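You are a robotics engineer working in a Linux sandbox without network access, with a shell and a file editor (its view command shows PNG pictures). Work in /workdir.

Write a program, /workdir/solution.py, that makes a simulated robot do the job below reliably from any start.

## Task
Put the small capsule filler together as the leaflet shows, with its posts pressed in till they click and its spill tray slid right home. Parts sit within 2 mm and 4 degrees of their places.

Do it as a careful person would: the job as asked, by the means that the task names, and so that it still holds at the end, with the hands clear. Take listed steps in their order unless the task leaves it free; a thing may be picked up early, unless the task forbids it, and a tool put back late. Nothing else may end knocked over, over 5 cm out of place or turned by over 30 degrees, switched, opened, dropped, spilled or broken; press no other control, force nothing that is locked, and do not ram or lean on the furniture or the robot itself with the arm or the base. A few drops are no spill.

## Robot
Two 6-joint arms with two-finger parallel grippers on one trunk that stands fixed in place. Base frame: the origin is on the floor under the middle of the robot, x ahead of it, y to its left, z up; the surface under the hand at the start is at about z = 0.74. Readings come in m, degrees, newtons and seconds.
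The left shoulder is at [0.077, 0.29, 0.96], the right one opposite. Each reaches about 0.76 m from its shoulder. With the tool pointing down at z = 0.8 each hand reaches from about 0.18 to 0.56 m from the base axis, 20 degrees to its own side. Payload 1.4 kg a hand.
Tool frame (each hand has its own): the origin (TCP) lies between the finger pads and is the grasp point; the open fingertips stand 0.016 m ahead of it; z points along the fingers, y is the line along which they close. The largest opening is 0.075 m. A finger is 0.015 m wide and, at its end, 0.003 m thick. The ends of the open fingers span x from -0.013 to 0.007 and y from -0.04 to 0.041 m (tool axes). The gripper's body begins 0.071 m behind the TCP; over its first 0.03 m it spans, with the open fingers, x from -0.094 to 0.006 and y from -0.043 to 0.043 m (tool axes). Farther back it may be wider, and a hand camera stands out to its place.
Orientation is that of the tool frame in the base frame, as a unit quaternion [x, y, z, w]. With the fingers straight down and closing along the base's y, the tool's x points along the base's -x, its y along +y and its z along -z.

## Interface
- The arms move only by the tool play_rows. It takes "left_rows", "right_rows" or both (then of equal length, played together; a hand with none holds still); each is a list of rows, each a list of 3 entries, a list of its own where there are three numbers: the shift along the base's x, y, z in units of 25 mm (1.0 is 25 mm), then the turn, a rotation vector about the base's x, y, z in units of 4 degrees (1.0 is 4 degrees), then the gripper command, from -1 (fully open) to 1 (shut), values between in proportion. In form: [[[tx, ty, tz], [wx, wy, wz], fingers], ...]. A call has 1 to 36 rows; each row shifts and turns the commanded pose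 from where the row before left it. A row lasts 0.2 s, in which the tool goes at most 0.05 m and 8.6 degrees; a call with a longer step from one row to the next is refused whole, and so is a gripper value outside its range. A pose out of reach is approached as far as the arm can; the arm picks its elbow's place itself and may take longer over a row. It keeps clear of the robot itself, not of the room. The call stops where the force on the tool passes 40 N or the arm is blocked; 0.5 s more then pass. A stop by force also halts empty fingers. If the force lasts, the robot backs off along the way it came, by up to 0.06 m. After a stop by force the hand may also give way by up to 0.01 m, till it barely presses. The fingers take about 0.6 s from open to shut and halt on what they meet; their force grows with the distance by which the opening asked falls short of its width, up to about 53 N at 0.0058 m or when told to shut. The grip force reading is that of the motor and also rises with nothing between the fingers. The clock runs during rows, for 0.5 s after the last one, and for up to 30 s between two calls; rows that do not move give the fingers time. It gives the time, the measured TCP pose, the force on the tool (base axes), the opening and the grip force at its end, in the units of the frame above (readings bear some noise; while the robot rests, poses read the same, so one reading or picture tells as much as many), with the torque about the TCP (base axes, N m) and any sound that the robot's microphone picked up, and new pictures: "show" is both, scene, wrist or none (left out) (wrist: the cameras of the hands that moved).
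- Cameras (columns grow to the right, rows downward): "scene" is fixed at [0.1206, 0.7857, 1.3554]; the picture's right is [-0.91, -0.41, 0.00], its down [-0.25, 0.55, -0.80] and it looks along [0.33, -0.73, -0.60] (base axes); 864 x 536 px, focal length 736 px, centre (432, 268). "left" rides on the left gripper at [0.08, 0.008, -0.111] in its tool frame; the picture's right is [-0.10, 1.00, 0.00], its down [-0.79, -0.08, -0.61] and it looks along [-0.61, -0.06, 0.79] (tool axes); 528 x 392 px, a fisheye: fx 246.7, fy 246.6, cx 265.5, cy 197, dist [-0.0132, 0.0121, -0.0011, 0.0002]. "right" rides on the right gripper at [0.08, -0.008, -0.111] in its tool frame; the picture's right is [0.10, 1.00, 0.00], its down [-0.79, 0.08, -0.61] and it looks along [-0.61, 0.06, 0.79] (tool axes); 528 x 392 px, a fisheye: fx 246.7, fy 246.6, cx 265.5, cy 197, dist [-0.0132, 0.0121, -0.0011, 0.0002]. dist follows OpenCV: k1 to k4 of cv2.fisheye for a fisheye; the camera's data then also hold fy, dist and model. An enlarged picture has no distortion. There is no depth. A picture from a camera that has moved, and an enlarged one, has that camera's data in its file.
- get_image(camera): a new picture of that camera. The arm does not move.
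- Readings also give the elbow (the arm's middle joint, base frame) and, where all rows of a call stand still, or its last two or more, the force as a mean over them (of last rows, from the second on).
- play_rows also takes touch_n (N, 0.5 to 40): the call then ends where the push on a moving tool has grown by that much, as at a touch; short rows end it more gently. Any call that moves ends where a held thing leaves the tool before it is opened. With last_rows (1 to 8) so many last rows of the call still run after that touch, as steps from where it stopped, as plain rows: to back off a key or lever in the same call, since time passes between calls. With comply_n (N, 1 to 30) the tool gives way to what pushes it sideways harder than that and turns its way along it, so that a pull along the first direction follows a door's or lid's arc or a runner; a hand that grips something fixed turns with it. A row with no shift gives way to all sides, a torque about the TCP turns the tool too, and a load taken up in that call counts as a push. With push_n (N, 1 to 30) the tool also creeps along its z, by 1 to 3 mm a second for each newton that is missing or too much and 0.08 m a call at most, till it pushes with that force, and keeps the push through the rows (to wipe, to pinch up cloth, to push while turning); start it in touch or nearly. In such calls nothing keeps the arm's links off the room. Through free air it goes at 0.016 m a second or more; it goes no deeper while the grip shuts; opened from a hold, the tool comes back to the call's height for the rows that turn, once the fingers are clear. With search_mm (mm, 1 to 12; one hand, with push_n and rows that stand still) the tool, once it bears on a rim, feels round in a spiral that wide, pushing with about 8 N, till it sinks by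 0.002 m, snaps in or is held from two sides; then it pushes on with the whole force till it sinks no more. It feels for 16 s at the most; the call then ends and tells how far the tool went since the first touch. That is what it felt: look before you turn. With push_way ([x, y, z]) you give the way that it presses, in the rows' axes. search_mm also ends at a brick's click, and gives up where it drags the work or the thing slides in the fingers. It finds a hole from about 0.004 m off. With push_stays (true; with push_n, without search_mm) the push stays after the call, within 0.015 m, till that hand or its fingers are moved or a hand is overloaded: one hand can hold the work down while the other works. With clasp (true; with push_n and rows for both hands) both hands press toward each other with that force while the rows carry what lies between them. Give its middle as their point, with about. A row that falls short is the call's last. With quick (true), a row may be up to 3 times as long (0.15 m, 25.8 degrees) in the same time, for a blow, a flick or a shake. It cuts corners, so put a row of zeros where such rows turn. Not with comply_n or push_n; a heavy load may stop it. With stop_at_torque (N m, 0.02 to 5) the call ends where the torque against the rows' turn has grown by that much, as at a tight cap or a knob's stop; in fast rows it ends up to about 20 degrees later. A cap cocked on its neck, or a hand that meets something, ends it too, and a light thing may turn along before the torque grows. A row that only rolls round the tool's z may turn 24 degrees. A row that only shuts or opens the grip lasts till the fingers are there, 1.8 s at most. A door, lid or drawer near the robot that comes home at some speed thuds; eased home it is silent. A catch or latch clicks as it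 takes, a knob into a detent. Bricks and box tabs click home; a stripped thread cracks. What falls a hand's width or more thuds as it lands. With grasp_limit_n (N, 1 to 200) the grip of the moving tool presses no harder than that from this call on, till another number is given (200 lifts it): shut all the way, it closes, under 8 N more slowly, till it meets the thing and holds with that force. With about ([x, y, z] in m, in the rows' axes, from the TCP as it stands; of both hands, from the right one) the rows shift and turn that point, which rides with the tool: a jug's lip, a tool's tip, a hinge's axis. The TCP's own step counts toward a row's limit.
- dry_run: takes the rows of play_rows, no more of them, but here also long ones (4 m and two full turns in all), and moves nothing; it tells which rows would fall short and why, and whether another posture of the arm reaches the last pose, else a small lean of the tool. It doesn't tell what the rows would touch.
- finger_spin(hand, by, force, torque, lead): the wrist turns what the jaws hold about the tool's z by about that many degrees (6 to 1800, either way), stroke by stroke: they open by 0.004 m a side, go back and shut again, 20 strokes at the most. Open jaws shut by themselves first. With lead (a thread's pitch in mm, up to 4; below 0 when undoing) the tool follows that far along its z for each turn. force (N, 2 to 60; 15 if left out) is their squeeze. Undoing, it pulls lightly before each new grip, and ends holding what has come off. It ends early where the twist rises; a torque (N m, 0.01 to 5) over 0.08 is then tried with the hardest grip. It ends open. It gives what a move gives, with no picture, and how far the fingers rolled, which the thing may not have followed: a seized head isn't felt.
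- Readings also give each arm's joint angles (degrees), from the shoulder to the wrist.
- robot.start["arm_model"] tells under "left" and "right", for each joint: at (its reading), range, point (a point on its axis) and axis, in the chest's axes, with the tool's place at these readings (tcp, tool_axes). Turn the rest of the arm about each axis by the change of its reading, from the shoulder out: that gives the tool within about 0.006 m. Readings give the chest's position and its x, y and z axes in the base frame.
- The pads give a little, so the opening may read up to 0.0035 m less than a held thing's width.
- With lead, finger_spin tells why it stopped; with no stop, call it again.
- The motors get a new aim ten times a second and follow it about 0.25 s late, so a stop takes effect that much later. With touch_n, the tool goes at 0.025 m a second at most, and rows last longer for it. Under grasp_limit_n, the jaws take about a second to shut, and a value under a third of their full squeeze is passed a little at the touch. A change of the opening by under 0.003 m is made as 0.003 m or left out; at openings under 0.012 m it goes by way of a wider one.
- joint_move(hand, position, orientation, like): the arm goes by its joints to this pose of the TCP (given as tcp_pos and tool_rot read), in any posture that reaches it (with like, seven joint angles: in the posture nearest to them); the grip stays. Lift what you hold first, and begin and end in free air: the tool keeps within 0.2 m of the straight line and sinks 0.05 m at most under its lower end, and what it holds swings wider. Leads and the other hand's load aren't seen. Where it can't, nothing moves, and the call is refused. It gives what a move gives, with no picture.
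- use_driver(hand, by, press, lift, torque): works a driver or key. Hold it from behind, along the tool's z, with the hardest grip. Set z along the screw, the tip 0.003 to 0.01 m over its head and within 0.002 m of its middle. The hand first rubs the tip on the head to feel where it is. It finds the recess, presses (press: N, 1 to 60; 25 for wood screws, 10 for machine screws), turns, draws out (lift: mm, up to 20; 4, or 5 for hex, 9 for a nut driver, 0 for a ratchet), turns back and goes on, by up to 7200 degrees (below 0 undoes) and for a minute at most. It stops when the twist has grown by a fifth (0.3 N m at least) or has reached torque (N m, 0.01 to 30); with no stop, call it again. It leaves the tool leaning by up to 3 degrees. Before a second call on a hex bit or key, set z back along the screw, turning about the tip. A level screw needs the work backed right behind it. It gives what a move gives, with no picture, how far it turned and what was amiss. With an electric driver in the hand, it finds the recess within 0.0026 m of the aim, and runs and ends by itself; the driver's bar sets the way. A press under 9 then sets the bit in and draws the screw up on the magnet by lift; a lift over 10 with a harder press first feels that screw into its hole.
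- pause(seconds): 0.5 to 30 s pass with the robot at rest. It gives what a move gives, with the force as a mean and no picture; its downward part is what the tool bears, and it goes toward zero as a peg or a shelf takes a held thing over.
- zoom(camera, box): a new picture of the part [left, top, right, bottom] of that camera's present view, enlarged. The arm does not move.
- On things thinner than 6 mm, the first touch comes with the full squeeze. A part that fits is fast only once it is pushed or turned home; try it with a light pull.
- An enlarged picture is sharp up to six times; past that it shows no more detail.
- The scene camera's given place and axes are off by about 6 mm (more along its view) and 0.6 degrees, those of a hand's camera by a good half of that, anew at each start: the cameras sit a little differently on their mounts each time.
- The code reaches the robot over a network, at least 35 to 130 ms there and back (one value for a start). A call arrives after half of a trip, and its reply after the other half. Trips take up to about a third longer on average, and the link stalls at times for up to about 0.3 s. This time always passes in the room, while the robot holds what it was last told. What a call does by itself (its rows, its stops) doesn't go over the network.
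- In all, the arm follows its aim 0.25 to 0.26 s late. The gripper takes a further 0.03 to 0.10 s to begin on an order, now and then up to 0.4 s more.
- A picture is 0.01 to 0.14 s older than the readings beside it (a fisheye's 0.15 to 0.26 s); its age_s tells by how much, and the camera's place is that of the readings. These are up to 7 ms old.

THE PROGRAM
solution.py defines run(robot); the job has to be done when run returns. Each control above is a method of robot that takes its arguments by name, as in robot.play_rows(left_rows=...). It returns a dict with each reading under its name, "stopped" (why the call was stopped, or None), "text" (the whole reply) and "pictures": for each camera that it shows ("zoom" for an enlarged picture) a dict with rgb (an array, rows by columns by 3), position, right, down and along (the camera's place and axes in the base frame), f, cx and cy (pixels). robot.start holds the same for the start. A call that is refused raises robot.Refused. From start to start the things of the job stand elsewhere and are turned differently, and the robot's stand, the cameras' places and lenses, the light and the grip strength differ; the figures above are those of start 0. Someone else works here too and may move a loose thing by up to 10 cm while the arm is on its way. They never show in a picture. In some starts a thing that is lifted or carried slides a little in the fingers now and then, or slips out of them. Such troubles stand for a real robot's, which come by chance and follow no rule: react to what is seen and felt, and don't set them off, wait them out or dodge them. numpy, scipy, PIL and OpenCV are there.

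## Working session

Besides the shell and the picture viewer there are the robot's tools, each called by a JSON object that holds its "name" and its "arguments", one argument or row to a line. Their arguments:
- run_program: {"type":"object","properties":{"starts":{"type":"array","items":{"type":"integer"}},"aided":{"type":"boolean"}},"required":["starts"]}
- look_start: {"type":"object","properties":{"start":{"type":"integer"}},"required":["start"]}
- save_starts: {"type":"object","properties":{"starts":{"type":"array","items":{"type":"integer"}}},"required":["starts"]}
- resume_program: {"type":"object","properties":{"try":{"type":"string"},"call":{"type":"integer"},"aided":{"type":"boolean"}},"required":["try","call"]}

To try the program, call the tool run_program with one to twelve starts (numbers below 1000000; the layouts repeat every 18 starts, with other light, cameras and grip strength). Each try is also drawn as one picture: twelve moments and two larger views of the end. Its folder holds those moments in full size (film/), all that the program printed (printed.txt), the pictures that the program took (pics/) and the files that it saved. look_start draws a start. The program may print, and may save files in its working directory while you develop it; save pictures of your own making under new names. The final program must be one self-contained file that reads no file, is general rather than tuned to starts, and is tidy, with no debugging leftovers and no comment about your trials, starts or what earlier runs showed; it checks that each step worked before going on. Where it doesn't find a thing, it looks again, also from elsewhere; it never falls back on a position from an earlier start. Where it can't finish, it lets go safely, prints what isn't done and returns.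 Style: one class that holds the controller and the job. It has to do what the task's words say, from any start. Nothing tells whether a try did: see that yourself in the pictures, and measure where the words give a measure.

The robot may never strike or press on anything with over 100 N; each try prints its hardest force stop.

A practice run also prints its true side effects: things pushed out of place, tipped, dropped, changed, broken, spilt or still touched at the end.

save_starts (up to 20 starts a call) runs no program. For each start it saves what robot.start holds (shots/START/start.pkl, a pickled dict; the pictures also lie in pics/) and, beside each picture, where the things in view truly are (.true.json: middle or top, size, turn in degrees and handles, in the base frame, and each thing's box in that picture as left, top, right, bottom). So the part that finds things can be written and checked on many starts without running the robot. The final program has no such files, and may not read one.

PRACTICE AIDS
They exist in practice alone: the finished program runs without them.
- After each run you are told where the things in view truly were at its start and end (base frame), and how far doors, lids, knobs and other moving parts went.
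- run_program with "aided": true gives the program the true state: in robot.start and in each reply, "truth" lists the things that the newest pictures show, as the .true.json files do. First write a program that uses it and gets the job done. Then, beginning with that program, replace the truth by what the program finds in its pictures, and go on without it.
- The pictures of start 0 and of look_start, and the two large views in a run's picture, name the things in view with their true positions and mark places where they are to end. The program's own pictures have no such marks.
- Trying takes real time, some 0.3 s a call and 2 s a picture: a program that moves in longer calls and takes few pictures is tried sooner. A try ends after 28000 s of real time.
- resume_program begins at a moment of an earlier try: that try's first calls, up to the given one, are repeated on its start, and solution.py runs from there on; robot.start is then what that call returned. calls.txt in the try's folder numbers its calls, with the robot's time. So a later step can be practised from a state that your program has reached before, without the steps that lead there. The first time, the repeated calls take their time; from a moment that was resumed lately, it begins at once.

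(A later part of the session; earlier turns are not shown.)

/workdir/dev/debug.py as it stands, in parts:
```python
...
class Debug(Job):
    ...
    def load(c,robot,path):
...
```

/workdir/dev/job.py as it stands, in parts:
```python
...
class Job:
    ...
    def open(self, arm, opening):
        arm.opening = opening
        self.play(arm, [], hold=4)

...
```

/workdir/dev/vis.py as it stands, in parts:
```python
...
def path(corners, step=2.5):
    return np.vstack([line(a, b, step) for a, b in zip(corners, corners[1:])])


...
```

```bash
cd /workdir; sed -n 1450,1804p solution.py
```

```text
            thing.tries += 1
            if thing.sure or step.name not in SMALL:
                self.last_seen[step.name] = np.r_[self.middle(thing)[:2], TRAY_FLOOR]
            if thing.sure or not thing.kind.lies:
                arm, places = self.route_for(step, thing, seats)
                grip = self.approach(arm, thing, places)
                if grip and self.take(arm, thing, grip):
                    if step.name == "tamper":
                        self.pry(arm)
                    self.move(arm, raised(self.tool(arm), 24), pace=6)
                    if places is seats:
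                        return
                    self.watch_held(arm)
                    self.put_down(arm, places)
                    continue
            self.check(step.arm, thing) if step.name in SMALL else self.forget(thing)
        raise Trouble(f"the {step.name} could not be taken")

    def pry(self, arm):
        """A tray's rim may be wedged between the held tamper's pins: if they stand across one, lever them off it."""
        tool = self.tool(arm)
        pins = carry(tool @ arm.held.grip, TAMPER_CORNERS)
        for tray in self.known("post tray", "plate tray"):
            places = carry(inverse(tray.frame), pins)[:, :2] / MM
            beyond = np.abs(places) - TRAY_RIM
            pin, side = np.unravel_index(beyond.argmax(), beyond.shape)
            if beyond[pin, side] > -4 and beyond.min(0).max() < 4:
                outward = tray.frame[:3, side] * np.sign(places[pin, side])
                pivot = pose(pins[(pins @ outward).argmin()])
                self.slide(arm, *(pivot @ pose(axes=turn(np.cross(outward, UP) * angle * DEG)) @ inverse(pivot) @ tool for angle in (8, 16, 24)),
                           force=-5 * UP)

    def watch_held(self, arm):
        """See how the held part sits in the fingers, and whether it has slid there; gives the view."""
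        held, tool = arm.held, self.tool(arm)
        frame, pinch = tool @ held.grip, tool @ pose(PINCH)
        view = self.look(arm, extent(held.shape, frame, 14))
        mapping = np.kron(np.eye(2), tool[:3, :3])
        mapping[:3, 3:] = np.cross(tool[:3, :3].T, frame[:3, 3] - pinch[:3, 3]).T
        snug, loose = (mapping @ np.diag(np.square(play * UNITS)) @ mapping.T for play in ((1.5, 0.7, 1.2, 0.8, 1.2, 1), (4, 0.7, 4, 1, 6, 1)))
        fit = max((refine([(view, held.shape)], frame, snug, blur) for blur in (1, 2.5)), key=lambda fit: fit.score)
        if fit.score < max(held.kind.good + 0.05, 0.88 * held.score):
            slips = [pose(np.array([x, 0, z]) * MM, turn((0, pitch * DEG, 0))) for x, z in ((0, 0), (4, 3), (-4, -3), (0, 7), (8, 6), (-8, -6), (3, 12))
                     for pitch in (0, 7, -7, 15, -15, 25, -25, 36, -36)]
            rough = best_fit([fit] + [refine([(view, held.shape)], pinch @ slip @ inverse(pinch) @ frame, loose, 3) for slip in slips])
            slid = best_fit([fit, refine([(view, held.shape)], rough.frame, snug, 1)])
            doubt = 0.08 + 0.1 * np.linalg.norm(difference(slid.frame, frame)[3:])
            fit = slid if slid.score > max(fit.score, held.kind.good) + doubt else fit
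        if fit.score < 0.6 * held.kind.good:
            raise Trouble(f"the {held.kind.name} can't be made out in the fingers")
        held.grip, held.score = inverse(tool) @ fit.frame, fit.score
        view.screens = []
        return view

    def watch_base(self, arm, reach, blinds=(), views=()):
        """Correct the base's place from where the hand is now, looking past the held part or else some (shape, frame) pairs."""
        base = self.base
        views = [self.look(arm, extent(base.shape, base.frame, 8 + reach), False), *views]
        for blind in [(arm.held.shape, self.tool(arm) @ arm.held.grip)] if arm.held else blinds:
            views = [covered(view, *blind) for view in views]
        sights = [(view, base.shape) for view in views]
        if reach:
            level, prior = flat_pose(*base.frame[:2, 3], TABLE, heading(base.frame)), spread(6, 1.5, 0.6, 3)
            found = search(views[0], base.shape, level, reach, range(-6, 7, 3) if reach < 40 else range(-90, 90, 3), prior, 1.5, 2)
            fit = best_fit([refine(sights, guess.frame, prior, 1.5, level) for guess in found + [base]])
        else:
            fit = refine(sights, base.frame, spread(1.2, 0.8, 0.4, 0.4), 1.5)
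        self.base_lost = fit.score < 0.38
        if not self.base_lost:
            base.frame = fit.frame
        return not self.base_lost

    def find_base(self, arm):
        """Look from higher up, and from several places, for a base that is not where it stood."""
        stood = self.base.frame
        for place in self.haunts(stood[:3, 3])[:7]:
            self.point_camera(arm, place, 170, ROLLS[self.misses % 3])
            self.base.frame = flat_pose(*place[:2], TABLE, heading(stood))
            if self.watch_base(arm, 110):
                return
            self.base.frame = stood
        self.misses += 1
        raise Trouble("the base was not found")

    def watch(self, arm, reach=0):
        """See both the held part and the base, searching farther for the base if it has moved."""
        view = self.watch_held(arm)
        if not any(self.watch_base(arm, each, views=[view]) for each in (reach, 30, 110)):
            raise Trouble("the base is not where it stood")

    def offset(self, arm, seat):
        """Where the held part is (mm, degrees) from a seat, along the base's axes."""
        return difference(inverse(self.base.frame) @ self.tool(arm) @ arm.held.grip, seat) / UNITS

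    def over(self, arm, seat, height):
        """The tool's pose that has the held part a height (mm) over a seat."""
        return self.base.frame @ raised(seat, height) @ inverse(arm.held.grip)

    def bring(self, step):
        """Carry the held part over the best of its seats; gives that seat."""
        arm, held = step.arm, step.arm.held
        hand = hand_shape(min(held.opening, held.gap + 12))
        self.watch_held(arm)
        for _ in range(4):
            price, frame = self.best_place(arm, held, held.grip, hand, [(price, self.base.frame @ seat) for price, seat in step.seats])
            if price > 3 * AWKWARD:
                break
            seat, step.offered = inverse(self.base.frame) @ frame, True
            hover = self.over(arm, seat, step.entry - seat[2, 3] / MM + 20)
            aside = hover[:3, :3] @ (-30, 22, 0) * (MM, MM, 0) * ("plate" in step.name)
            self.travel(arm, pose(aside) @ hover)
            self.watch(arm, 16)
            if apart(self.over(arm, seat, 0)[:3, 3], hover[:3, 3]) < 12:
                return seat
        raise Trouble(f"the {step.name} can't be brought to its place")

    def offer(self, arm, seat, entry, depth):
        """Line the held part up just over a height (mm) above its seat, and dip it to a depth below that."""
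        for _ in range(3):
            self.move(arm, *(self.over(arm, seat, entry + more) for more in (12, 4.5)), pace=5)
            self.watch(arm)
            if (np.abs(self.offset(arm, seat) - (0, 0, entry + 4.5, 0, 0, 0)) < (4, 4, 2.5, 2.2, 2.2, 2.2)).all():
                break
        self.trim(arm, arm.held.grip[:3, 3], (self.base.frame @ raised(seat, entry - 0.5))[:3, 3])
        self.dip(arm, arm.held.grip[:3, 3], self.offset(arm, seat)[2] - entry + depth)

    def lower(self, arm, seat, height, pace=2.5):
        self.slide(arm, self.over(arm, seat, height), pace=pace)

    def wiggle(self, arm, force):
        """Push (N) while the wrist circles a little."""
        angles = np.arange(12) * np.pi / 3
        circles = np.c_[np.zeros((12, 3)), np.cos(angles), np.sin(angles), np.sin(angles / 2)] * DEG
        self.follow(arm, [*(arm.joints + circles), arm.joints], force)

    def thread(self, arm, seat, entry):
        """Lower the held part into or onto its guides, which it meets at a height (mm) over its seat."""
        for along, across in ((0, 0), (0, 0), (1.3, 0), (-1.3, 0), (0, 1), (0, -1), (2.6, 0), (-2.6, 0)):
            axes = self.base.frame[:3, :3].T @ turn(UP * heading(self.tool(arm)))
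            aim = pose(axes @ (along, across, 0) * MM) @ seat
            self.offer(arm, aim, entry, 4)
            self.lower(arm, aim, entry - 8)
            if self.offset(arm, seat)[2] > entry - 4:
                self.wiggle(arm, -3 * UP)
                self.lower(arm, aim, entry - 8)
            self.watch(arm)
            if self.offset(arm, seat)[2] < entry - 4 and np.abs(self.offset(arm, seat)[:2]).max() < 3.5:
                arm.held.guided = True
                return
            self.move(arm, raised(self.tool(arm), np.clip(entry + 11 - self.offset(arm, seat)[2], 8, 25)), pace=5)
        raise Trouble(f"the {arm.held.kind.name} does not go in")

    def feed(self, arm, seat):
        """Lay the spill tray's far edge on the base, and push it into the mouth of its rails."""
        for across in (0, 0, 1.2, -1.2, 0, 2.2, -2.2):
            aim = pose((across * MM, 0, 0)) @ seat
            self.offer(arm, aim, 0, 1.5)
            arm.held.guided = True
            for again in (True, False):
                self.slide(arm, self.over(arm, pose((0, 15 * MM, 0)) @ aim, -2), pace=2)
                if self.offset(arm, seat)[1] > 10 or not again:
                    break
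                self.wiggle(arm, 2 * self.base.frame[:3, 1] - UP)
            self.watch(arm)
            _, depth, height = self.offset(arm, seat)[:3]
            if depth > 9 and height < 3:
                return
            self.slide(arm, pose(-self.base.frame[:3, 1] * (depth + 4) * MM) @ self.tool(arm), pace=3)
            arm.held.guided = False
            self.move(arm, raised(self.tool(arm), 11), pace=5)
        raise Trouble("the spill tray missed its rails")

    def press(self, arm, seat):
        """Push a post down, harder each time, till it clicks. One that is held from the side is left to be taken again."""
        ramp = np.r_[np.linspace(0.2, 1, 9), 1, 1, 0.6, 0.3, 0.1, 0]
        for force in (24, 29, 34):
            if self.clicked or arm.held.kind.lies:
                return
            self.follow(arm, [arm.joints] * len(ramp), np.outer(ramp, -UP * force))
            if self.offset(arm, seat)[2] < -4 and not self.clicked:
                arm.held.guided = False
                raise Trouble("the post gave way without a click")

    def settle(self, arm, seat):
        """Lead a part down its guides, jiggling it where it binds."""
        for depth in (1, -1, -3):
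            self.lower(arm, seat, depth, 4)
            if self.offset(arm, seat)[2] < 3.5:
                return
            self.wiggle(arm, -3 * UP)

    def slide_in(self, arm, seat):
        """Push the spill tray along its rails till it meets the back stop."""
        for beyond in range(8):
            goal = min(self.offset(arm, seat)[1] + 24, 2 + beyond / 2)
            self.slide(arm, self.over(arm, pose((0, goal * MM, 0)) @ seat, -1), pace=3)
            self.watch(arm, 12)
            if goal > 2 and self.offset(arm, seat)[1] > -0.7:
                return

    def inspect(self, step):
        """Look for a part in its guides; gives the thing, or None if it is not there. Its offset from home is noted."""
        arm, sort = step.arm, self.kinds[step.name]
        for outlook in (None, (85, 0, 15), (85, 45, 15), (85, -45, 15)):
            home = self.base.frame @ step.home
            if outlook:
                arm.opening = WIDEST
                self.point_camera(arm, carry(home, size_of(sort.shape)[0]), *outlook)
            elif apart(self.tool(arm)[:3, 3], home[:3, 3]) > 70:
                continue
            if not any(self.watch_base(arm, reach, [(sort.shape, home)]) for reach in (12, 110)):
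                continue
            home, way = self.base.frame @ step.home, self.base.frame[:3, :3] @ step.way * MM
            view = self.look(arm, np.vstack([extent(sort.shape, pose(way * out) @ home, 6) for out in (0, step.run)]))
            prior = spread(0.4, 0.4, 1.5, 1)
            prior[:3, :3] += 9 * np.outer(way, way)
            fits = [refine([(view, sort.shape)], pose(way * out) @ home, prior, 1.5) for out in np.arange(0, step.run + 2, 3)]
            fit = max(fits, key=lambda fit: fit.score * (fit.count > 35))
            step.offset = difference(inverse(self.base.frame) @ fit.frame, step.home) / UNITS
            if fit.score > 0.85 * sort.good and fit.count > 35 and step.offset[:3] @ step.way > -3.5:
                thing = self.note(step.name, fit.frame, fit.score)
                self.forget(thing)
                thing.guided = step.offset[:3] @ step.way < step.run - 3
                return thing
        if self.base_lost:
            raise Trouble("the base is not where it stood")
        return None

    def leaflet(self):
        """The steps in their order. A part meets its guides at the height entry and runs along them to its home (mm)."""
        def step(name, arm, place, entry, yaws, lifts=(0,), play=1.8):
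            home = pose(np.array(place) * MM)
            seats = [(abs(yaw) / 200 * (len(yaws) > 2) + lift / 20, raised(home, lift) @ flat_pose(0, 0, 0, (yaw + 90 * (len(yaws) > 2)) * DEG))
                     for yaw in yaws for lift in lifts]
            return Record(name=name, arm=arm, home=home, entry=entry, seats=seats, way=UP, run=entry - place[2], play=play,
                          offered=False, dropped=False, done=False)

        spill = step("spill tray", self.left, (0, 0.25, BASE_TOP), BASE_TOP, [0], play=1.0)
        spill.seats, spill.way, spill.run = [(0, pose((0, -58 * MM, 0)) @ spill.home)], np.array([0, -1, 0]), 48
        steps, height, any_way = [spill], BASE_TOP + COLLAR + SPACER_LENGTH, range(-150, 181, 30)
        steps += [step("post", self.left, (x, y, BASE_TOP - PIN), BASE_TOP, any_way, play=0.7) for x, y in POST_PLACES]
        steps += [step("spacer", self.left, (x, y, BASE_TOP + COLLAR), POST_TOP, any_way, (0, 22, 42)) for x, y in POST_PLACES]
        for colour, thickness in (("blue", 9), ("yellow", 9), ("red", 12)):
            steps.append(step(colour + " plate", self.right, (0, 0, height), POST_TOP, (0, 180)))
            height += thickness
        return steps + [step("tamper", self.right, (0, 0, height - TAMPER_PINS), height, (0, 180), play=2.8)]

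    def lead_in(self, step, thing):
        """Get hold of a step's part in its guides, taking it where it already is or bringing it there; gives its seat."""
        arm = step.arm
        if thing:
            grip = self.approach(arm, thing, [(0, thing.frame)])
            if not (grip and self.take(arm, thing, grip)):
                raise Trouble(f"the {step.name} could not be taken again")
            if thing.guided:
                self.watch(arm)
                return step.home @ flat_pose(0, 0, 0, heading(self.tool(arm) @ thing.grip) - heading(self.base.frame)) if not thing.kind.period else step.home
            self.move(arm, raised(self.tool(arm), 15), pace=6)
        elif not arm.held:
            self.fetch(step)
        seat = self.bring(step)
        if step.name == "spill tray":
            self.feed(arm, seat)
            return step.home
        self.thread(arm, seat, step.entry - seat[2, 3] / MM)
        return seat

    def is_home(self, step):
        return step.offset[:3] @ step.way < step.play and np.abs(step.offset[3:5]).max() < 3

    def update_base(self):
        """Give the base the shape that it has with the finished parts on it."""
        self.base.shape = self.base.kind.shape
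        for step in self.steps:
            if step.done:
                self.base.shape = joined(self.base.shape, self.kinds[step.name].shape, step.home[:3, 3] / MM)

    def install(self, step):
        """Carry out one step of the leaflet and see that the part sits as it should, trying again where it doesn't."""
        arm, self.clicked, self.misses, driven = step.arm, False, 0, 0
        drive = {"spill tray": self.slide_in, "post": self.press}.get(step.name, self.settle)
        self.update_base()
        for attempt in range(12):
            try:
                thing = None
                if self.base_lost:
                    self.find_base(arm)
                if step.offered and not arm.held:
                    thing = self.inspect(step)
                    step.offered = thing is not None
                    step.done = step.offered and self.is_home(step) and (step.name != "post" or driven > 2) or step.name == "post" and self.clicked
                if step.done:
                    return
                drive(arm, self.lead_in(step, thing))
                driven += 1
                self.release(arm, max(30, POST_TOP + 12 - (carry(self.tool(arm), PINCH)[2] - TABLE) / MM))
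            except (Trouble, self.robot.Refused) as trouble:
                self.recover(trouble)
                if arm.held and attempt % 2:
                    self.persist(lambda: self.put_down(arm, self.free_places(arm.held)))
        raise Trouble(f"the {step.name} could not be fitted")

    def check_spill_tray(self):
        """While it can still be reached, see that the spill tray has stayed home."""
        step = self.steps[0]
        step.done = False
        self.update_base()
        if self.inspect(step) and not self.is_home(step):
            self.install(step)
        step.done = True

    def persist(self, action):
        for attempt in range(3):
            try:
                return action()
            except (Trouble, self.robot.Refused) as trouble:
                self.recover(trouble)
        raise Trouble("the work could not be set up")

    def assemble(self):
        self.persist(self.survey)
        self.persist(self.place_base)
        self.work()

    def work(self):
        for step in self.steps:
            if not step.done:
                if step.name == "blue plate":
                    self.persist(self.check_spill_tray)
                self.install(step)
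        self.update_base()

    def leave(self):
        """Lay down whatever is still held and take both hands clear."""
        for arm in self.arms:
            for _ in range(3):
                try:
                    if arm.held:
                        self.put_down(arm, self.free_places(arm.held))
                    self.park(arm)
                except (Trouble, self.robot.Refused) as trouble:
                    self.recover(trouble)

    def run(self):
        try:
            self.assemble()
        except (Trouble, self.robot.Refused) as trouble:
            print("Giving up:", trouble)
        self.leave()
        missing = [step.name for step in self.steps if not step.done]
        print("Not fitted: " + ", ".join(missing) if missing else "The capsule filler is put together.")


def run(robot):
    Job(robot).run()
```

```bash
cd /workdir; ls runs/038_start42 runs/038_start42/film; cat runs/038_start42/printed.txt; cat runs/038_start47/printed.txt; cat runs/038_start53/printed.txt; cat dev/debug.py; cat dev/sm.sh dev/v.py dev/whole.py dev/drops.py dev/ed.py
```

```text
runs/038_start42:
calls.txt
film
film.png
pics
printed.txt
solution.py

runs/038_start42/film:
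00_0s.png
01_36s.png
02_61s.png
03_109s.png
04_162s.png
05_209s.png
06_299s.png
07_370s.png
08_513s.png
09_708s.png
10_787s.png
11_915s.png
Trying again: the right arm stopped: stopped in row 5 (right hand): the held thing left the tool; the commanded pose is now the measured one
The capsule filler is put together.
Trying again: the spacer was not found
The capsule filler is put together.
Trying again: the spacer was not found
The capsule filler is put together.
import sys; sys.path.insert(0,'/workdir/dev')
from job import *
import pickle,time,os,traceback
np.set_printoptions(precision=2,suppress=True,linewidth=200)
def draw(view,part,frame,im=None,col=(0,255,0)):
    if im is None:
        im=view.rgb[...,::-1].copy(); m=view.clear==0; im[m]=im[m]*0.85+np.array([38,0,20])*0.99
    e=edges_seen(part,frame,view)
    if len(e)==0: return im
    p,n,_=in_picture(view,frame,e)
    for a,b in zip(p,n):
        if np.abs(a).max()>5000: continue
        t=np.array([b[1],-b[0]])*0.8
        cv2.line(im,tuple(((a-t)*16).round().astype(int).tolist()),tuple(((a+t)*16).round().astype(int).tolist()),col,1,cv2.LINE_AA,4)
    return im
def show(F):
    return '(%.1f %.1f %.1f yaw %.1f tilt %.1f)'%(*(F[:3,3]/MM),heading(F)/DEG,np.arccos(min(1,abs(F[2,2])))/DEG)
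class Spy:
    def __init__(s,robot,job): s.r=robot;s.j=job;s.start=robot.start;s.n=0;s.truth=robot.start.get('truth')
    def __getattr__(s,k):
        f=getattr(s.r,k)
        if not callable(f) or k=='Refused': return f
        def g(**a):
            j=s.j; rows=[x for x in a if x.endswith('_rows')]
            if k=='play_rows' and getattr(j,'fuse',None) is not None:
                arm=j.left if rows[0][0]=='l' else j.right; R=a[rows[0]]
                if arm.held is not None and not arm.held.guided and any(np.abs(x[0]).max()>0.01 for x in R):
                    if j.fuse<len(R):
                        R=[list(x) for x in R[:j.fuse+2]]; j.fuse=None
                        for x in R[-2:]: x[2]=max(-1,1-2*(arm.held.gap+7)/75)
                        f(**{rows[0]:R}); r=f(**{rows[0]:[[[0,0,0],[0,0,0],1]]*4}); s.n+=2; r['stopped']='DROP (made by the test)'
                        T=[t for c in('scene',arm.side) for t in s.r.get_image(camera=c).get('truth') or []]; s.n+=2
                        key={'blue plate':'body','yellow plate':'middle','red plate':'capping','post':'guide post'}.get(arm.held.kind.part,arm.held.kind.part)
                        j.log('DROPPED',arm.held.kind.name,'from',show(j.tool(arm)@arm.held.grip),{(tuple(t['centre']),t['yaw'],t['tilt']) for t in T if key in t['name'] and (key not in('guide post','spacer') or t['tilt'] or key=='spacer' and t['centre'][2]!=.768)})
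                        return r
                    j.fuse-=len(R)
            r=f(**a); s.n+=1
            if r.get('truth'): s.truth=r['truth']
            extra={k:v for k,v in r.items() if not any(w in k for w in('tcp_pos','tool_rot','wrist_','finger_gap','gripper_force','joint','elbow','chest','text','time','pictures','truth','mean force')) and v}
            if extra and k!='zoom' and list(extra)!=['stops so far']: s.j.log('reply',str(extra)[:260],*([r[x+y] for x in('left','right') for y in('_tcp_pos','_wrist_force')] if r.get('stopped') else []))
            return r
        return g
class Debug(Job):
    def __init__(s,robot):
        s.f=open('log.txt','a',buffering=1); s.k=0; s.t0=time.time(); os.makedirs('dbg',exist_ok=True)
        super().__init__(Spy(robot,s))
    def log(s,*a): print('[%d]'%s.robot.n,*a,file=s.f)
    def install(s,step):
        p=getattr(s,'drops',{}).get(step.name.split()[-1],0)
        if p and s.rng.random()<p: s.fuse=int(s.rng.integers(3,30))
        super().install(step); s.fuse=None
    def true(s,name): return [(t['centre'],t['yaw'],t['tilt']) for t in s.robot.truth or [] if name in t['name']]
    def dump(s):
        for t in s.things: s.log('   ',t.kind.name,show(t.frame),'%.2f'%getattr(t,'score',0))
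    def save(s,tag):
        d={k:v for k,v in vars(s).items() if k not in('robot','f','reply','t0')}; d['calls']=s.robot.n
        pickle.dump(d,open(tag+'.state','wb')); s.log('saved',tag)
    @classmethod
    def load(c,robot,path):
        s=c.__new__(c); d=pickle.load(open('/workdir/runs/'+path+'.state','rb')); vars(s).update(d)
        s.f=open('log.txt','a',buffering=1); s.k=0; s.t0=time.time(); os.makedirs('dbg',exist_ok=True)
        s.robot=Spy(robot,s); s.robot.n=d['calls']; s.kinds=all_kinds()
        for t in s.things+[a.held for a in s.arms if a.held]:
            same=t.shape is t.kind.shape; t.kind=s.kinds[t.kind.name]
            if same: t.shape=t.kind.shape
        done=[x.done for x in s.steps]; s.steps=s.leaflet()
        for x,k in zip(s.steps,done): x.done=k
        s.misses=0; s.base_lost=False
        for a in s.arms: vars(a).setdefault('barred',[])
        s.read(robot.start); return s
    def trace(s,what,*d):
        if what=='fits':
            name,view,part,fits=d; s.k+=1
            im=draw(view,part,fits[0].frame) if fits else view.rgb[...,::-1].copy()
            for f in fits[1:]:
                if f.score>0.5 and np.linalg.norm(f.frame[:3,3]-fits[0].frame[:3,3])>0.01: draw(view,part,f.frame,im,(0,255,255))
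            cv2.putText(im,'%s %s'%(name,' '.join('%.2f'%f.score for f in fits[:4])),(60,18),0,0.55,(255,255,255),1)
            cv2.imwrite('dbg/%03d.jpg'%s.k,im,[cv2.IMWRITE_JPEG_QUALITY,92])
            if getattr(s,'keep',0): pickle.dump(dict(name=name,rgb=view.rgb,f=view.f,centre=view.centre,camera=view.camera,clear=np.packbits(view.clear),frame=fits[0].frame if fits else None),open('dbg/%03d.pkl'%s.k,'wb'))
            s.log('#%d'%s.k,name,' '.join('%.2f'%f.score for f in fits[:5]),show(fits[0].frame) if fits else '',fits[0].count if fits else '',getattr(s,'zoomed',''))
        elif what=='zoom':
            view,pts=d; p=project(view,pts); s.zoomed='f%d x%d..%d y%d..%d'%(view.f,p[:,0].min(),p[:,0].max(),p[:,1].min(),p[:,1].max())
        elif what=='save': s.save(d[0]); s.log('cpu %.0f real %.0f sim %.0f'%(time.process_time(),time.time()-s.t0,s.reply['time']))
        else: s.log(what,*[show(x) if getattr(x,'shape',0)==(4,4) else round(x,2) if isinstance(x,float) else x for x in d])

def verdict(s):
    seen={}
    for c in('scene','left','right'):
        for t in s.robot.get_image(camera=c).get('truth') or []: seen[(t['name'],tuple(t['centre']))]=t
    T=list(seen.values()); b=[t for t in T if t['name']=='filler base']
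    if not b: return 'no truth'
    F=flat_pose(*b[0]['centre'][:2],TABLE,b[0]['yaw']*DEG); bad=[];n=0; worst=0
    want={'spill tray':[(0,-13,25)],'guide post':[(x,y,39.5) for x,y in POST_PLACES],'spacer':[(x,y,28) for x,y in POST_PLACES],'narrow body plate':[(0,0,41.5)],'narrow middle plate':[(0,0,50.5)],'narrow capping plate':[(0,0,61)],'narrow tamper':[(0,0,74)]}
    for t in T:
        if t['name'] in want:
            p=carry(inverse(F),t['centre'])/MM; e=min((p-w for w in want[t['name']]),key=np.linalg.norm); n+=1; worst=max(worst,np.linalg.norm(e))
            if np.linalg.norm(e)>2.7 or abs(e[2])>1.2 or 3<t["tilt"]<177: bad.append((t['name'],e.round(1).tolist(),t['tilt']))
    return '%s n=%d worst=%.1f %s'%('BAD' if bad else 'GOOD',n,worst,bad)
def whole(s,action):
    try: action(); s.log('DONE')
    except Trouble as e: s.log('FAILED',e); print('FAILED',e)
    s.leave(); s.log('VERDICT',verdict(s),'cpu %.0f real %.0f sim %.0f'%(time.process_time(),time.time()-s.t0,s.reply['time']))
def guard(f):
    def run(robot):
        try: f(robot)
        except Exception as e:
            open('log.txt','a').write(traceback.format_exc()); print('EXC',repr(e)[:150])
    return run
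#!/bin/bash
# summary of a run: sm.sh 029
for d in /workdir/runs/$1_start*; do echo "== $(basename $d)"; grep -E "TROUBLE|DROPPED|STUCK|VERDICT|FAILED|SAY|Error|relay|stopped|thud|reply" $d/log.txt | grep -v "'heard': 'snap'}" | cut -c1-${2:-170} | head -${3:-14}; done
import sys,glob,cv2
sys.path.insert(0,'/workdir/dev')
from mont import mont
# v.py "glob" "idx" cols w
ims=[];lab=[]
for d in sorted(glob.glob('/workdir/runs/'+sys.argv[1])):
    for i in eval(sys.argv[2]):
        im=cv2.imread('%s/dbg/%03d.jpg'%(d,i))
        if im is not None: ims.append(im);lab.append('%s:%d'%(d.split('start')[1],i) if '*' in sys.argv[1] else i)
cols=int(sys.argv[3]) if len(sys.argv)>3 else 4
mont(ims,cols,int(sys.argv[4]) if len(sys.argv)>4 else min(528,1980//cols),labels=lab)
import sys; sys.path.insert(0,'/workdir/dev')
from debug import *
@guard
def run(robot):
    s=Debug(robot); s.keep=1
    whole(s,s.assemble)
import sys; sys.path.insert(0,'/workdir/dev')
from debug import *
@guard
def run(robot):
    s=Debug(robot); s.keep=1; s.rng=np.random.default_rng(int(os.getcwd().split('start')[-1])); s.drops=dict(tray=.3,post=.5,spacer=.5,plate=.5,tamper=.8)
    whole(s,s.assemble)
def sub(path,a,b,n=1):
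    s=open(path).read(); assert s.count(a)>=1,(path,a[:60]); assert n==0 or s.count(a)==n,(s.count(a),a[:60]); open(path,'w').write(s.replace(a,b))
def between(path,a,b,new):
    s=open(path).read(); i=s.index(a); j=s.index(b,i+1); open(path,'w').write(s[:i]+new+s[j:])
V,S,A,J,D=('/workdir/dev/%s.py'%n for n in('vis','shapes','arms','job','debug'))
```

View /workdir/runs/038_start42/film.png

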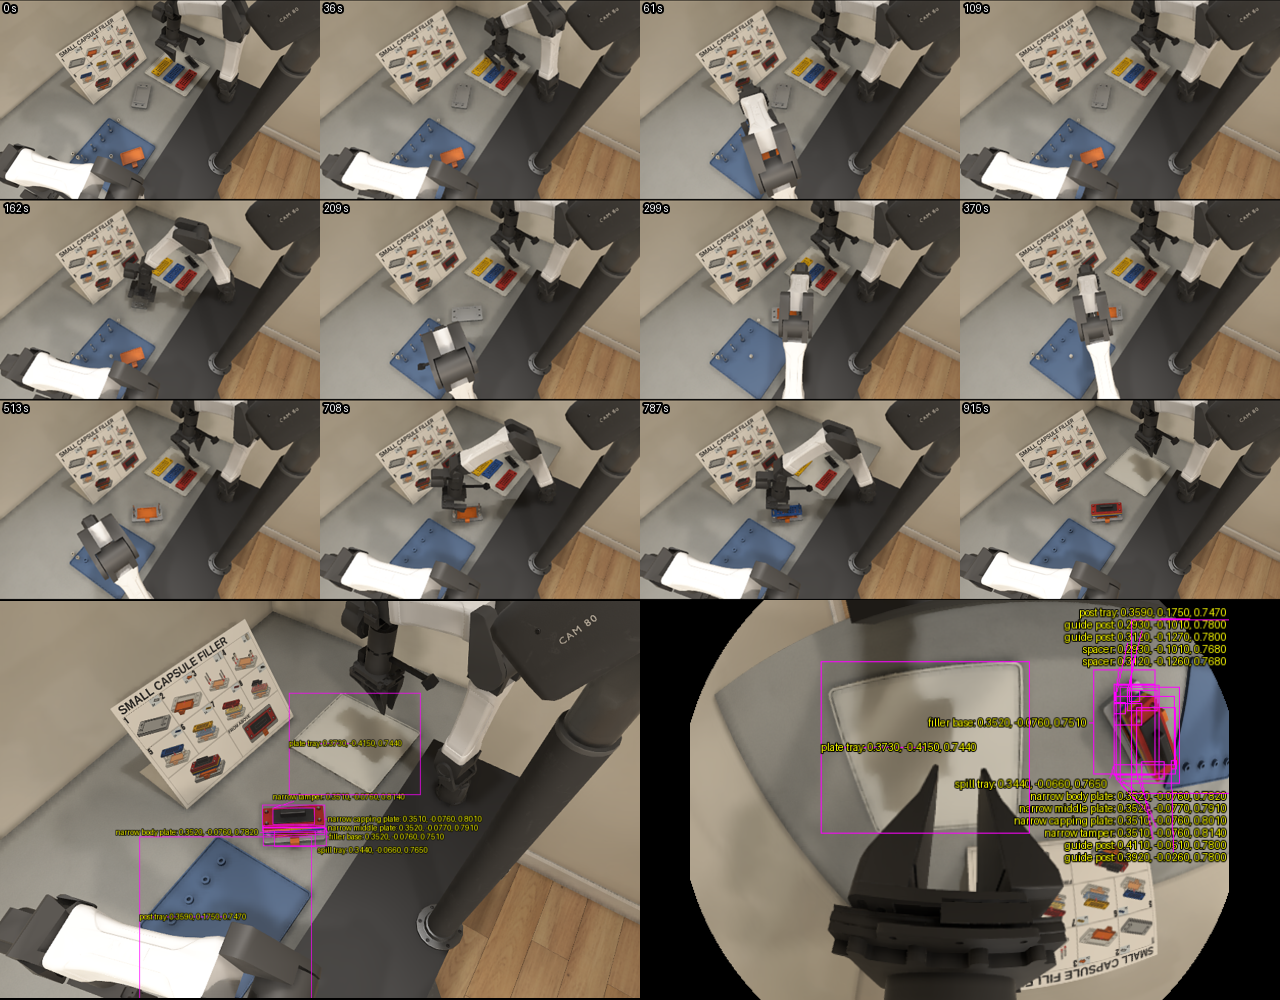

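```bash
cd /workdir; ls; ls shots | head -40 | tr '\n' ' '; ls shots/0 shots/0/pics; ls pics | head -60 | tr '\n' ' '; cat truth.py
```

```text
a.txt
b.txt
dev
dev_old1
dev_old2
pics
runs
shots
solution.py
start0
truth.py
0 1 10 11 12 13 14 15 16 17 2 3 4 5 6 7 8 9 shots/0:
pics
start.pkl

shots/0/pics:
000_left.json
000_left.png
000_left.true.json
000_right.json
000_right.png
000_right.true.json
000_scene.json
000_scene.png
000_scene.true.json
a.png all0.png all1.png b.png m.png m2.png m3.png import json,pickle,glob
def things(i):
    out={}
    best=[]
    for c in ('scene','left','right'):
        t=json.load(open(f'/workdir/shots/{i}/pics/000_{c}.true.json'))['things']
        for x in t:
            out[(x['name'],tuple(x['centre']))]=x
    return list(out.values())
if __name__=='__main__':
  for i in range(18):
    t=things(i)
    print('---',i)
    for n in ['filler base','spill tray','spacer','post tray','plate tray','narrow tamper','narrow body plate']:
        print('   ',n,[(x['centre'],x['yaw'],x['tilt']) for x in t if x['name']==n])
    print('   tilted',[(x['name'],x['tilt']) for x in t if x['tilt']], set(x['name'] for x in t)-{'filler base','spill tray','spacer','post tray','plate tray','narrow tamper','narrow body plate','guide post','narrow middle plate','narrow capping plate'})
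```

```bash
cd /workdir; python3 - <<'E'
import cv2,json,numpy as np,sys
sys.path.insert(0,'dev')
from truth import things
ims=[]
for i in range(18):
    im=cv2.imread(f'shots/{i}/pics/000_scene.png'); c=json.load(open(f'shots/{i}/pics/000_scene.json'))
    if i==0: print(c)
    ims.append(cv2.resize(im,(648,402),interpolation=cv2.INTER_AREA))
for k in range(2):
    g=np.vstack([np.hstack(ims[9*k+3*r:9*k+3*r+3]) for r in range(3)]); cv2.imwrite(f'pics/all{k}.png',g)
E
```

```text
{'position': [0.1206, 0.7857, 1.3554], 'right': [-0.9118, -0.4106, 0.0], 'down': [-0.246, 0.5463, -0.8007], 'along': [0.3287, -0.7301, -0.5991], 'f': 736.3, 'cx': 432.0, 'cy': 268.0, 'age_s': 0.08}
```

View /workdir/pics/all0.png

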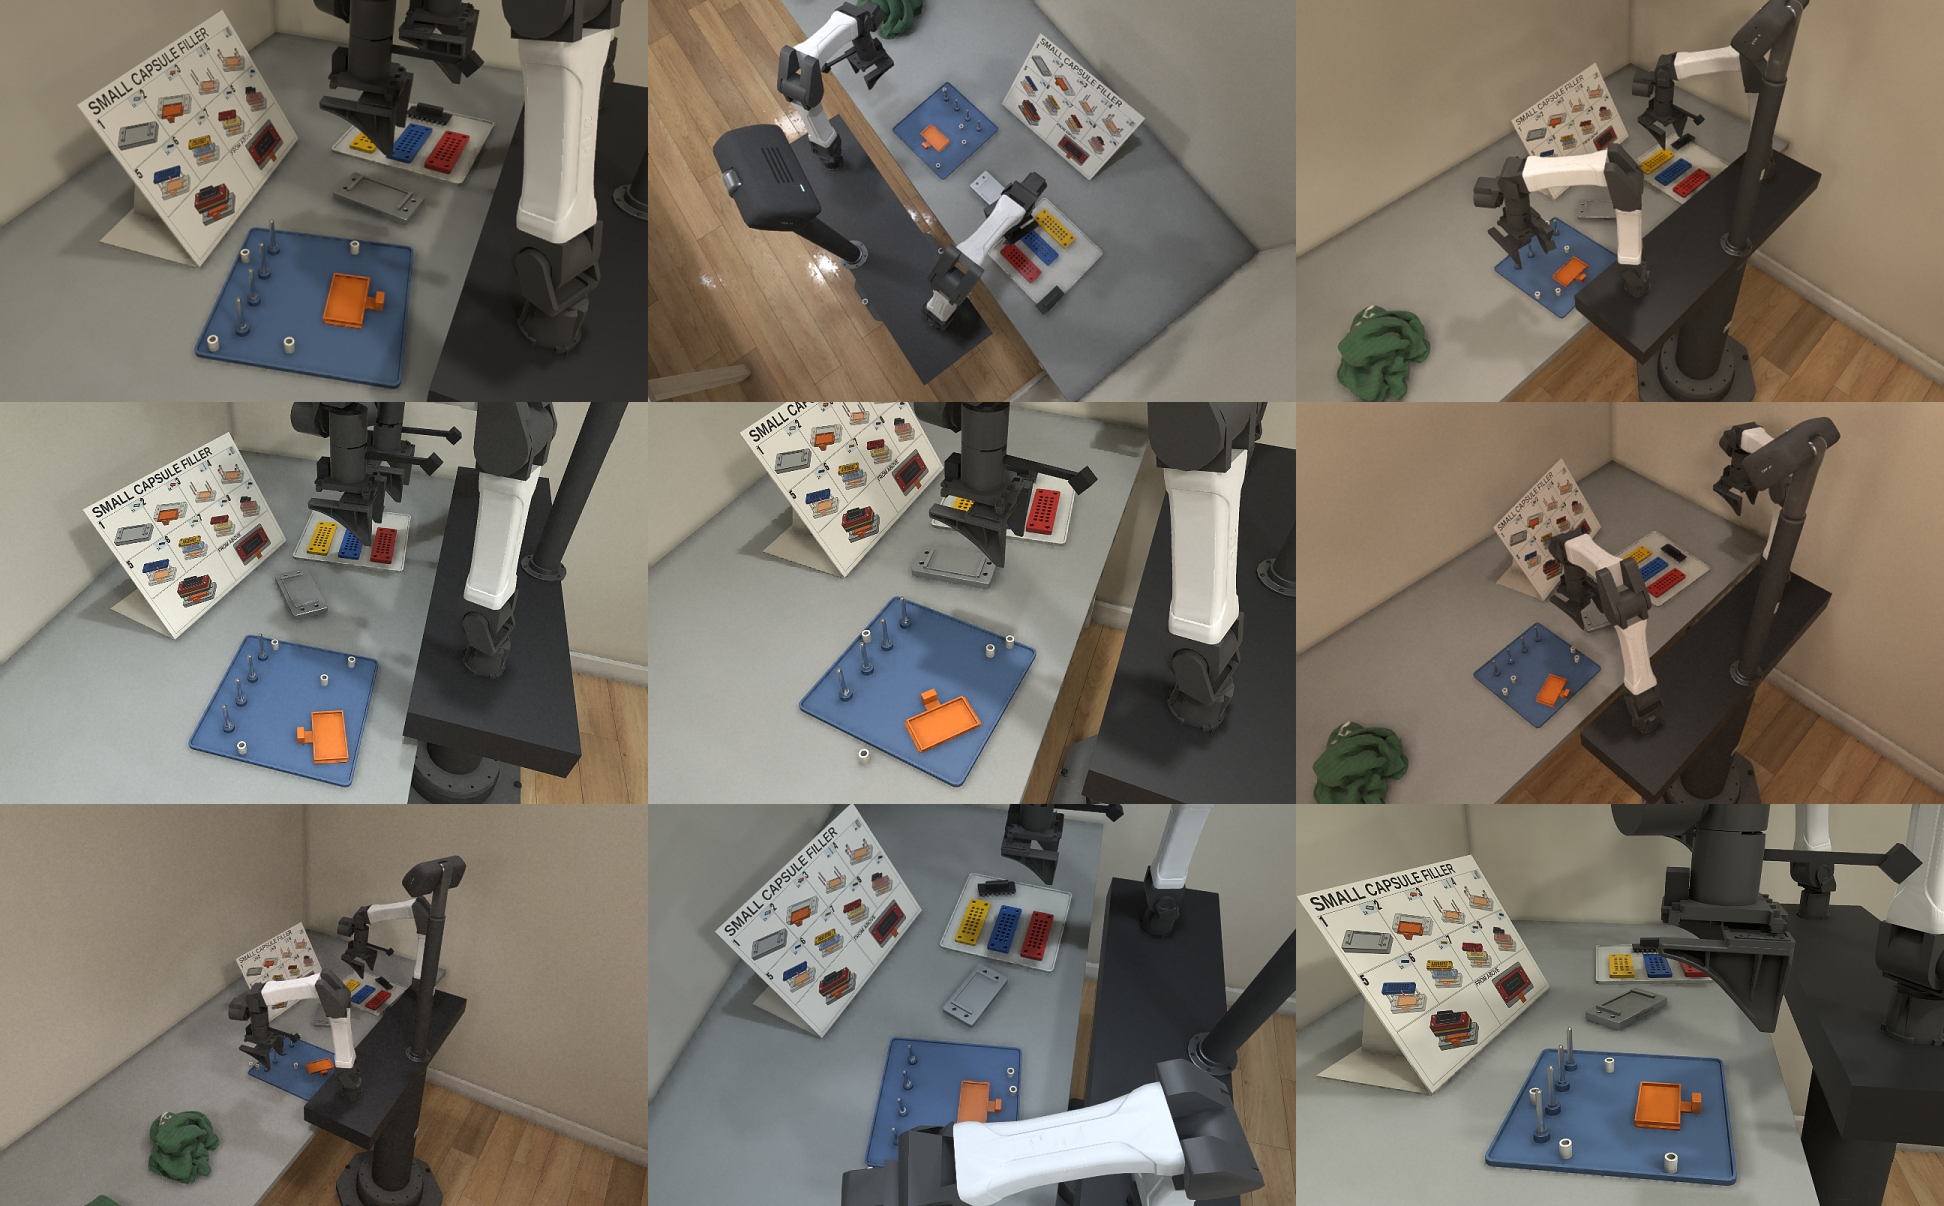

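```bash
cd /workdir; cp solution.py dev/good_038.py; cp dev/whole.py solution.py
```

```text
(no output)
```

{"name": "run_program", "arguments": {
  "starts": [42,47,53],
  "aided": true
}}

```text
start 42: the program ran to its end; ended at 897 s after 535 calls; force stops 0; side effects: none; picture: runs/039_start42/film.png
truly, at the start (base frame, m): filler base middle [0.438, -0.152, 0.751], turned -65.0 degrees; spill tray middle [0.275, 0.143, 0.753], turned -128.0 degrees; spacer middle [0.479, 0.27, 0.753], turned 177.0 degrees; spacer middle [0.36, 0.187, 0.753], turned 163.0 degrees; spacer middle [0.446, 0.03, 0.749], turned 179.0 degrees; spacer middle [0.51, 0.27, 0.749], turned 144.0 degrees; narrow body plate middle [0.375, -0.379, 0.748], turned -94.0 degrees; narrow middle plate middle [0.457, -0.384, 0.748], turned -94.0 degrees; narrow capping plate middle [0.293, -0.373, 0.75], turned -94.0 degrees; narrow tamper middle [0.329, -0.503, 0.761], turned -27.0 degrees; guide post middle [0.445, 0.259, 0.777], turned -90.0 degrees; guide post middle [0.445, 0.203, 0.777], turned -90.0 degrees; guide post middle [0.445, 0.147, 0.777], turned -90.0 degrees; guide post middle [0.445, 0.091, 0.777], turned -90.0 degrees; plate tray middle [0.372, -0.415, 0.744], turned -94.0 degrees; post tray middle [0.36, 0.175, 0.747], turned -90.0 degrees
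truly, at the end (base frame, m): filler base middle [0.348, -0.078, 0.751], turned -143.0 degrees; spill tray middle [0.34, -0.067, 0.765], turned -142.0 degrees; spacer middle [0.387, -0.028, 0.768], turned 130.0 degrees; spacer middle [0.289, -0.103, 0.768], turned 141.0 degrees; spacer middle [0.308, -0.128, 0.768], turned 153.0 degrees; narrow body plate middle [0.348, -0.078, 0.782], turned -143.0 degrees; narrow middle plate middle [0.348, -0.078, 0.791], turned 37.0 degrees; narrow capping plate middle [0.347, -0.078, 0.801], turned -143.0 degrees; narrow tamper middle [0.347, -0.078, 0.814], turned 37.0 degrees; guide post middle [0.407, -0.053, 0.78], turned -132.0 degrees; guide post middle [0.308, -0.128, 0.78], turned -127.0 degrees; guide post middle [0.388, -0.027, 0.78], turned -121.0 degrees; guide post middle [0.289, -0.103, 0.78], turned -112.0 degrees; plate tray middle [0.372, -0.415, 0.744], turned -94.0 degrees; post tray middle [0.36, 0.175, 0.747], turned -90.0 degrees; green t-shirt middle [0.455, 0.701, 0.781], its own corners (two of the hem, then the upper outer ends) [[0.319, 0.745, 0.742], [0.455, 0.72, 0.741], [0.369, 0.624, 0.743], [0.385, 0.78, 0.741]], the middle of its top edge [0.594, 0.692, 0.749], 13% lying open

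start 47: the program ran to its end; ended at 824 s after 464 calls; force stops 0; side effects: none; picture: runs/039_start47/film.png
truly, at the start (base frame, m): filler base middle [0.443, -0.021, 0.751], turned -157.0 degrees; spill tray middle [0.27, 0.248, 0.753], turned 103.0 degrees; spacer middle [0.258, 0.143, 0.753], turned 40.0 degrees; spacer middle [0.338, 0.363, 0.753], turned -2.0 degrees; spacer middle [0.516, 0.18, 0.746], turned 79.0 degrees; spacer middle [0.302, 0.351, 0.753], turned -166.0 degrees; narrow body plate middle [0.403, -0.322, 0.748], turned -95.0 degrees; narrow middle plate middle [0.484, -0.328, 0.748], turned -95.0 degrees; narrow capping plate middle [0.321, -0.315, 0.75], turned -95.0 degrees; narrow tamper middle [0.321, -0.466, 0.761], turned 175.0 degrees; guide post middle [0.427, 0.335, 0.777], turned -87.0 degrees; guide post middle [0.43, 0.279, 0.777], turned -87.0 degrees; guide post middle [0.432, 0.223, 0.777], turned -87.0 degrees; guide post middle [0.435, 0.167, 0.777], turned -87.0 degrees; plate tray middle [0.4, -0.357, 0.744], turned -95.0 degrees; post tray middle [0.346, 0.247, 0.747], turned -87.0 degrees
truly, at the end (base frame, m): filler base middle [0.336, -0.027, 0.751], turned -134.0 degrees; spill tray middle [0.327, -0.017, 0.765], turned -134.0 degrees; spacer middle [0.282, -0.06, 0.768], turned 23.0 degrees; spacer middle [0.368, 0.029, 0.768], turned -127.0 degrees; spacer middle [0.305, -0.083, 0.768], turned 138.0 degrees; narrow body plate middle [0.336, -0.027, 0.782], turned -134.0 degrees; narrow middle plate middle [0.336, -0.027, 0.791], turned -134.0 degrees; narrow capping plate middle [0.336, -0.026, 0.801], turned -134.0 degrees; narrow tamper middle [0.336, -0.026, 0.814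], turned -135.0 degrees; guide post middle [0.391, 0.007, 0.78], turned -138.0 degrees; guide post middle [0.304, -0.082, 0.78], turned -126.0 degrees; guide post middle [0.368, 0.029, 0.78], turned -120.0 degrees; guide post middle [0.281, -0.06, 0.78], turned -115.0 degrees; plate tray middle [0.4, -0.357, 0.744], turned -95.0 degrees; post tray middle [0.346, 0.247, 0.747], turned -87.0 degrees

start 53: the program ran to its end; ended at 874 s after 509 calls; force stops 0; side effects: none; picture: runs/039_start53/film.png
truly, at the start (base frame, m): filler base middle [0.528, 0.026, 0.751], turned 19.0 degrees; spill tray middle [0.366, 0.293, 0.753], turned -62.0 degrees; spacer middle [0.607, 0.192, 0.749], turned 9.0 degrees; spacer middle [0.539, 0.176, 0.746], turned 63.0 degrees; spacer middle [0.453, 0.43, 0.753], turned 16.0 degrees; spacer middle [0.517, 0.484, 0.746], turned -3.0 degrees; narrow body plate middle [0.503, -0.192, 0.748], turned -90.0 degrees; narrow middle plate middle [0.585, -0.192, 0.748], turned -90.0 degrees; narrow capping plate middle [0.421, -0.191, 0.75], turned -90.0 degrees; narrow tamper middle [0.502, -0.316, 0.761], turned 0.0 degrees; guide post middle [0.545, 0.409, 0.777], turned -90.0 degrees; guide post middle [0.545, 0.353, 0.777], turned -90.0 degrees; guide post middle [0.545, 0.297, 0.777], turned -90.0 degrees; guide post middle [0.545, 0.241, 0.777], turned -90.0 degrees; plate tray middle [0.503, -0.228, 0.744], turned -90.0 degrees; post tray middle [0.46, 0.325, 0.747], turned -90.0 degrees
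truly, at the end (base frame, m): filler base middle [0.417, 0.043, 0.751], turned -125.0 degrees; spill tray middle [0.407, 0.051, 0.765], turned -125.0 degrees; spacer middle [0.439, 0.103, 0.768], turned -14.0 degrees; spacer middle [0.368, 0.001, 0.768], turned -137.0 degrees; spacer middle [0.394, -0.018, 0.768], turned -35.0 degrees; narrow body plate middle [0.417, 0.043, 0.782], turned -125.0 degrees; narrow middle plate middle [0.417, 0.042, 0.791], turned -125.0 degrees; narrow capping plate middle [0.417, 0.042, 0.801], turned -125.0 degrees; narrow tamper middle [0.416, 0.042, 0.814], turned 55.0 degrees; guide post middle [0.466, 0.084, 0.78], turned -139.0 degrees; guide post middle [0.394, -0.017, 0.78], turned -134.0 degrees; guide post middle [0.44, 0.103, 0.78], turned -126.0 degrees; guide post middle [0.368, 0.001, 0.78], turned -117.0 degrees; post tray middle [0.459, 0.325, 0.747], turned -90.0 degrees; plate tray middle [0.503, -0.228, 0.744], turned -90.0 degrees
```

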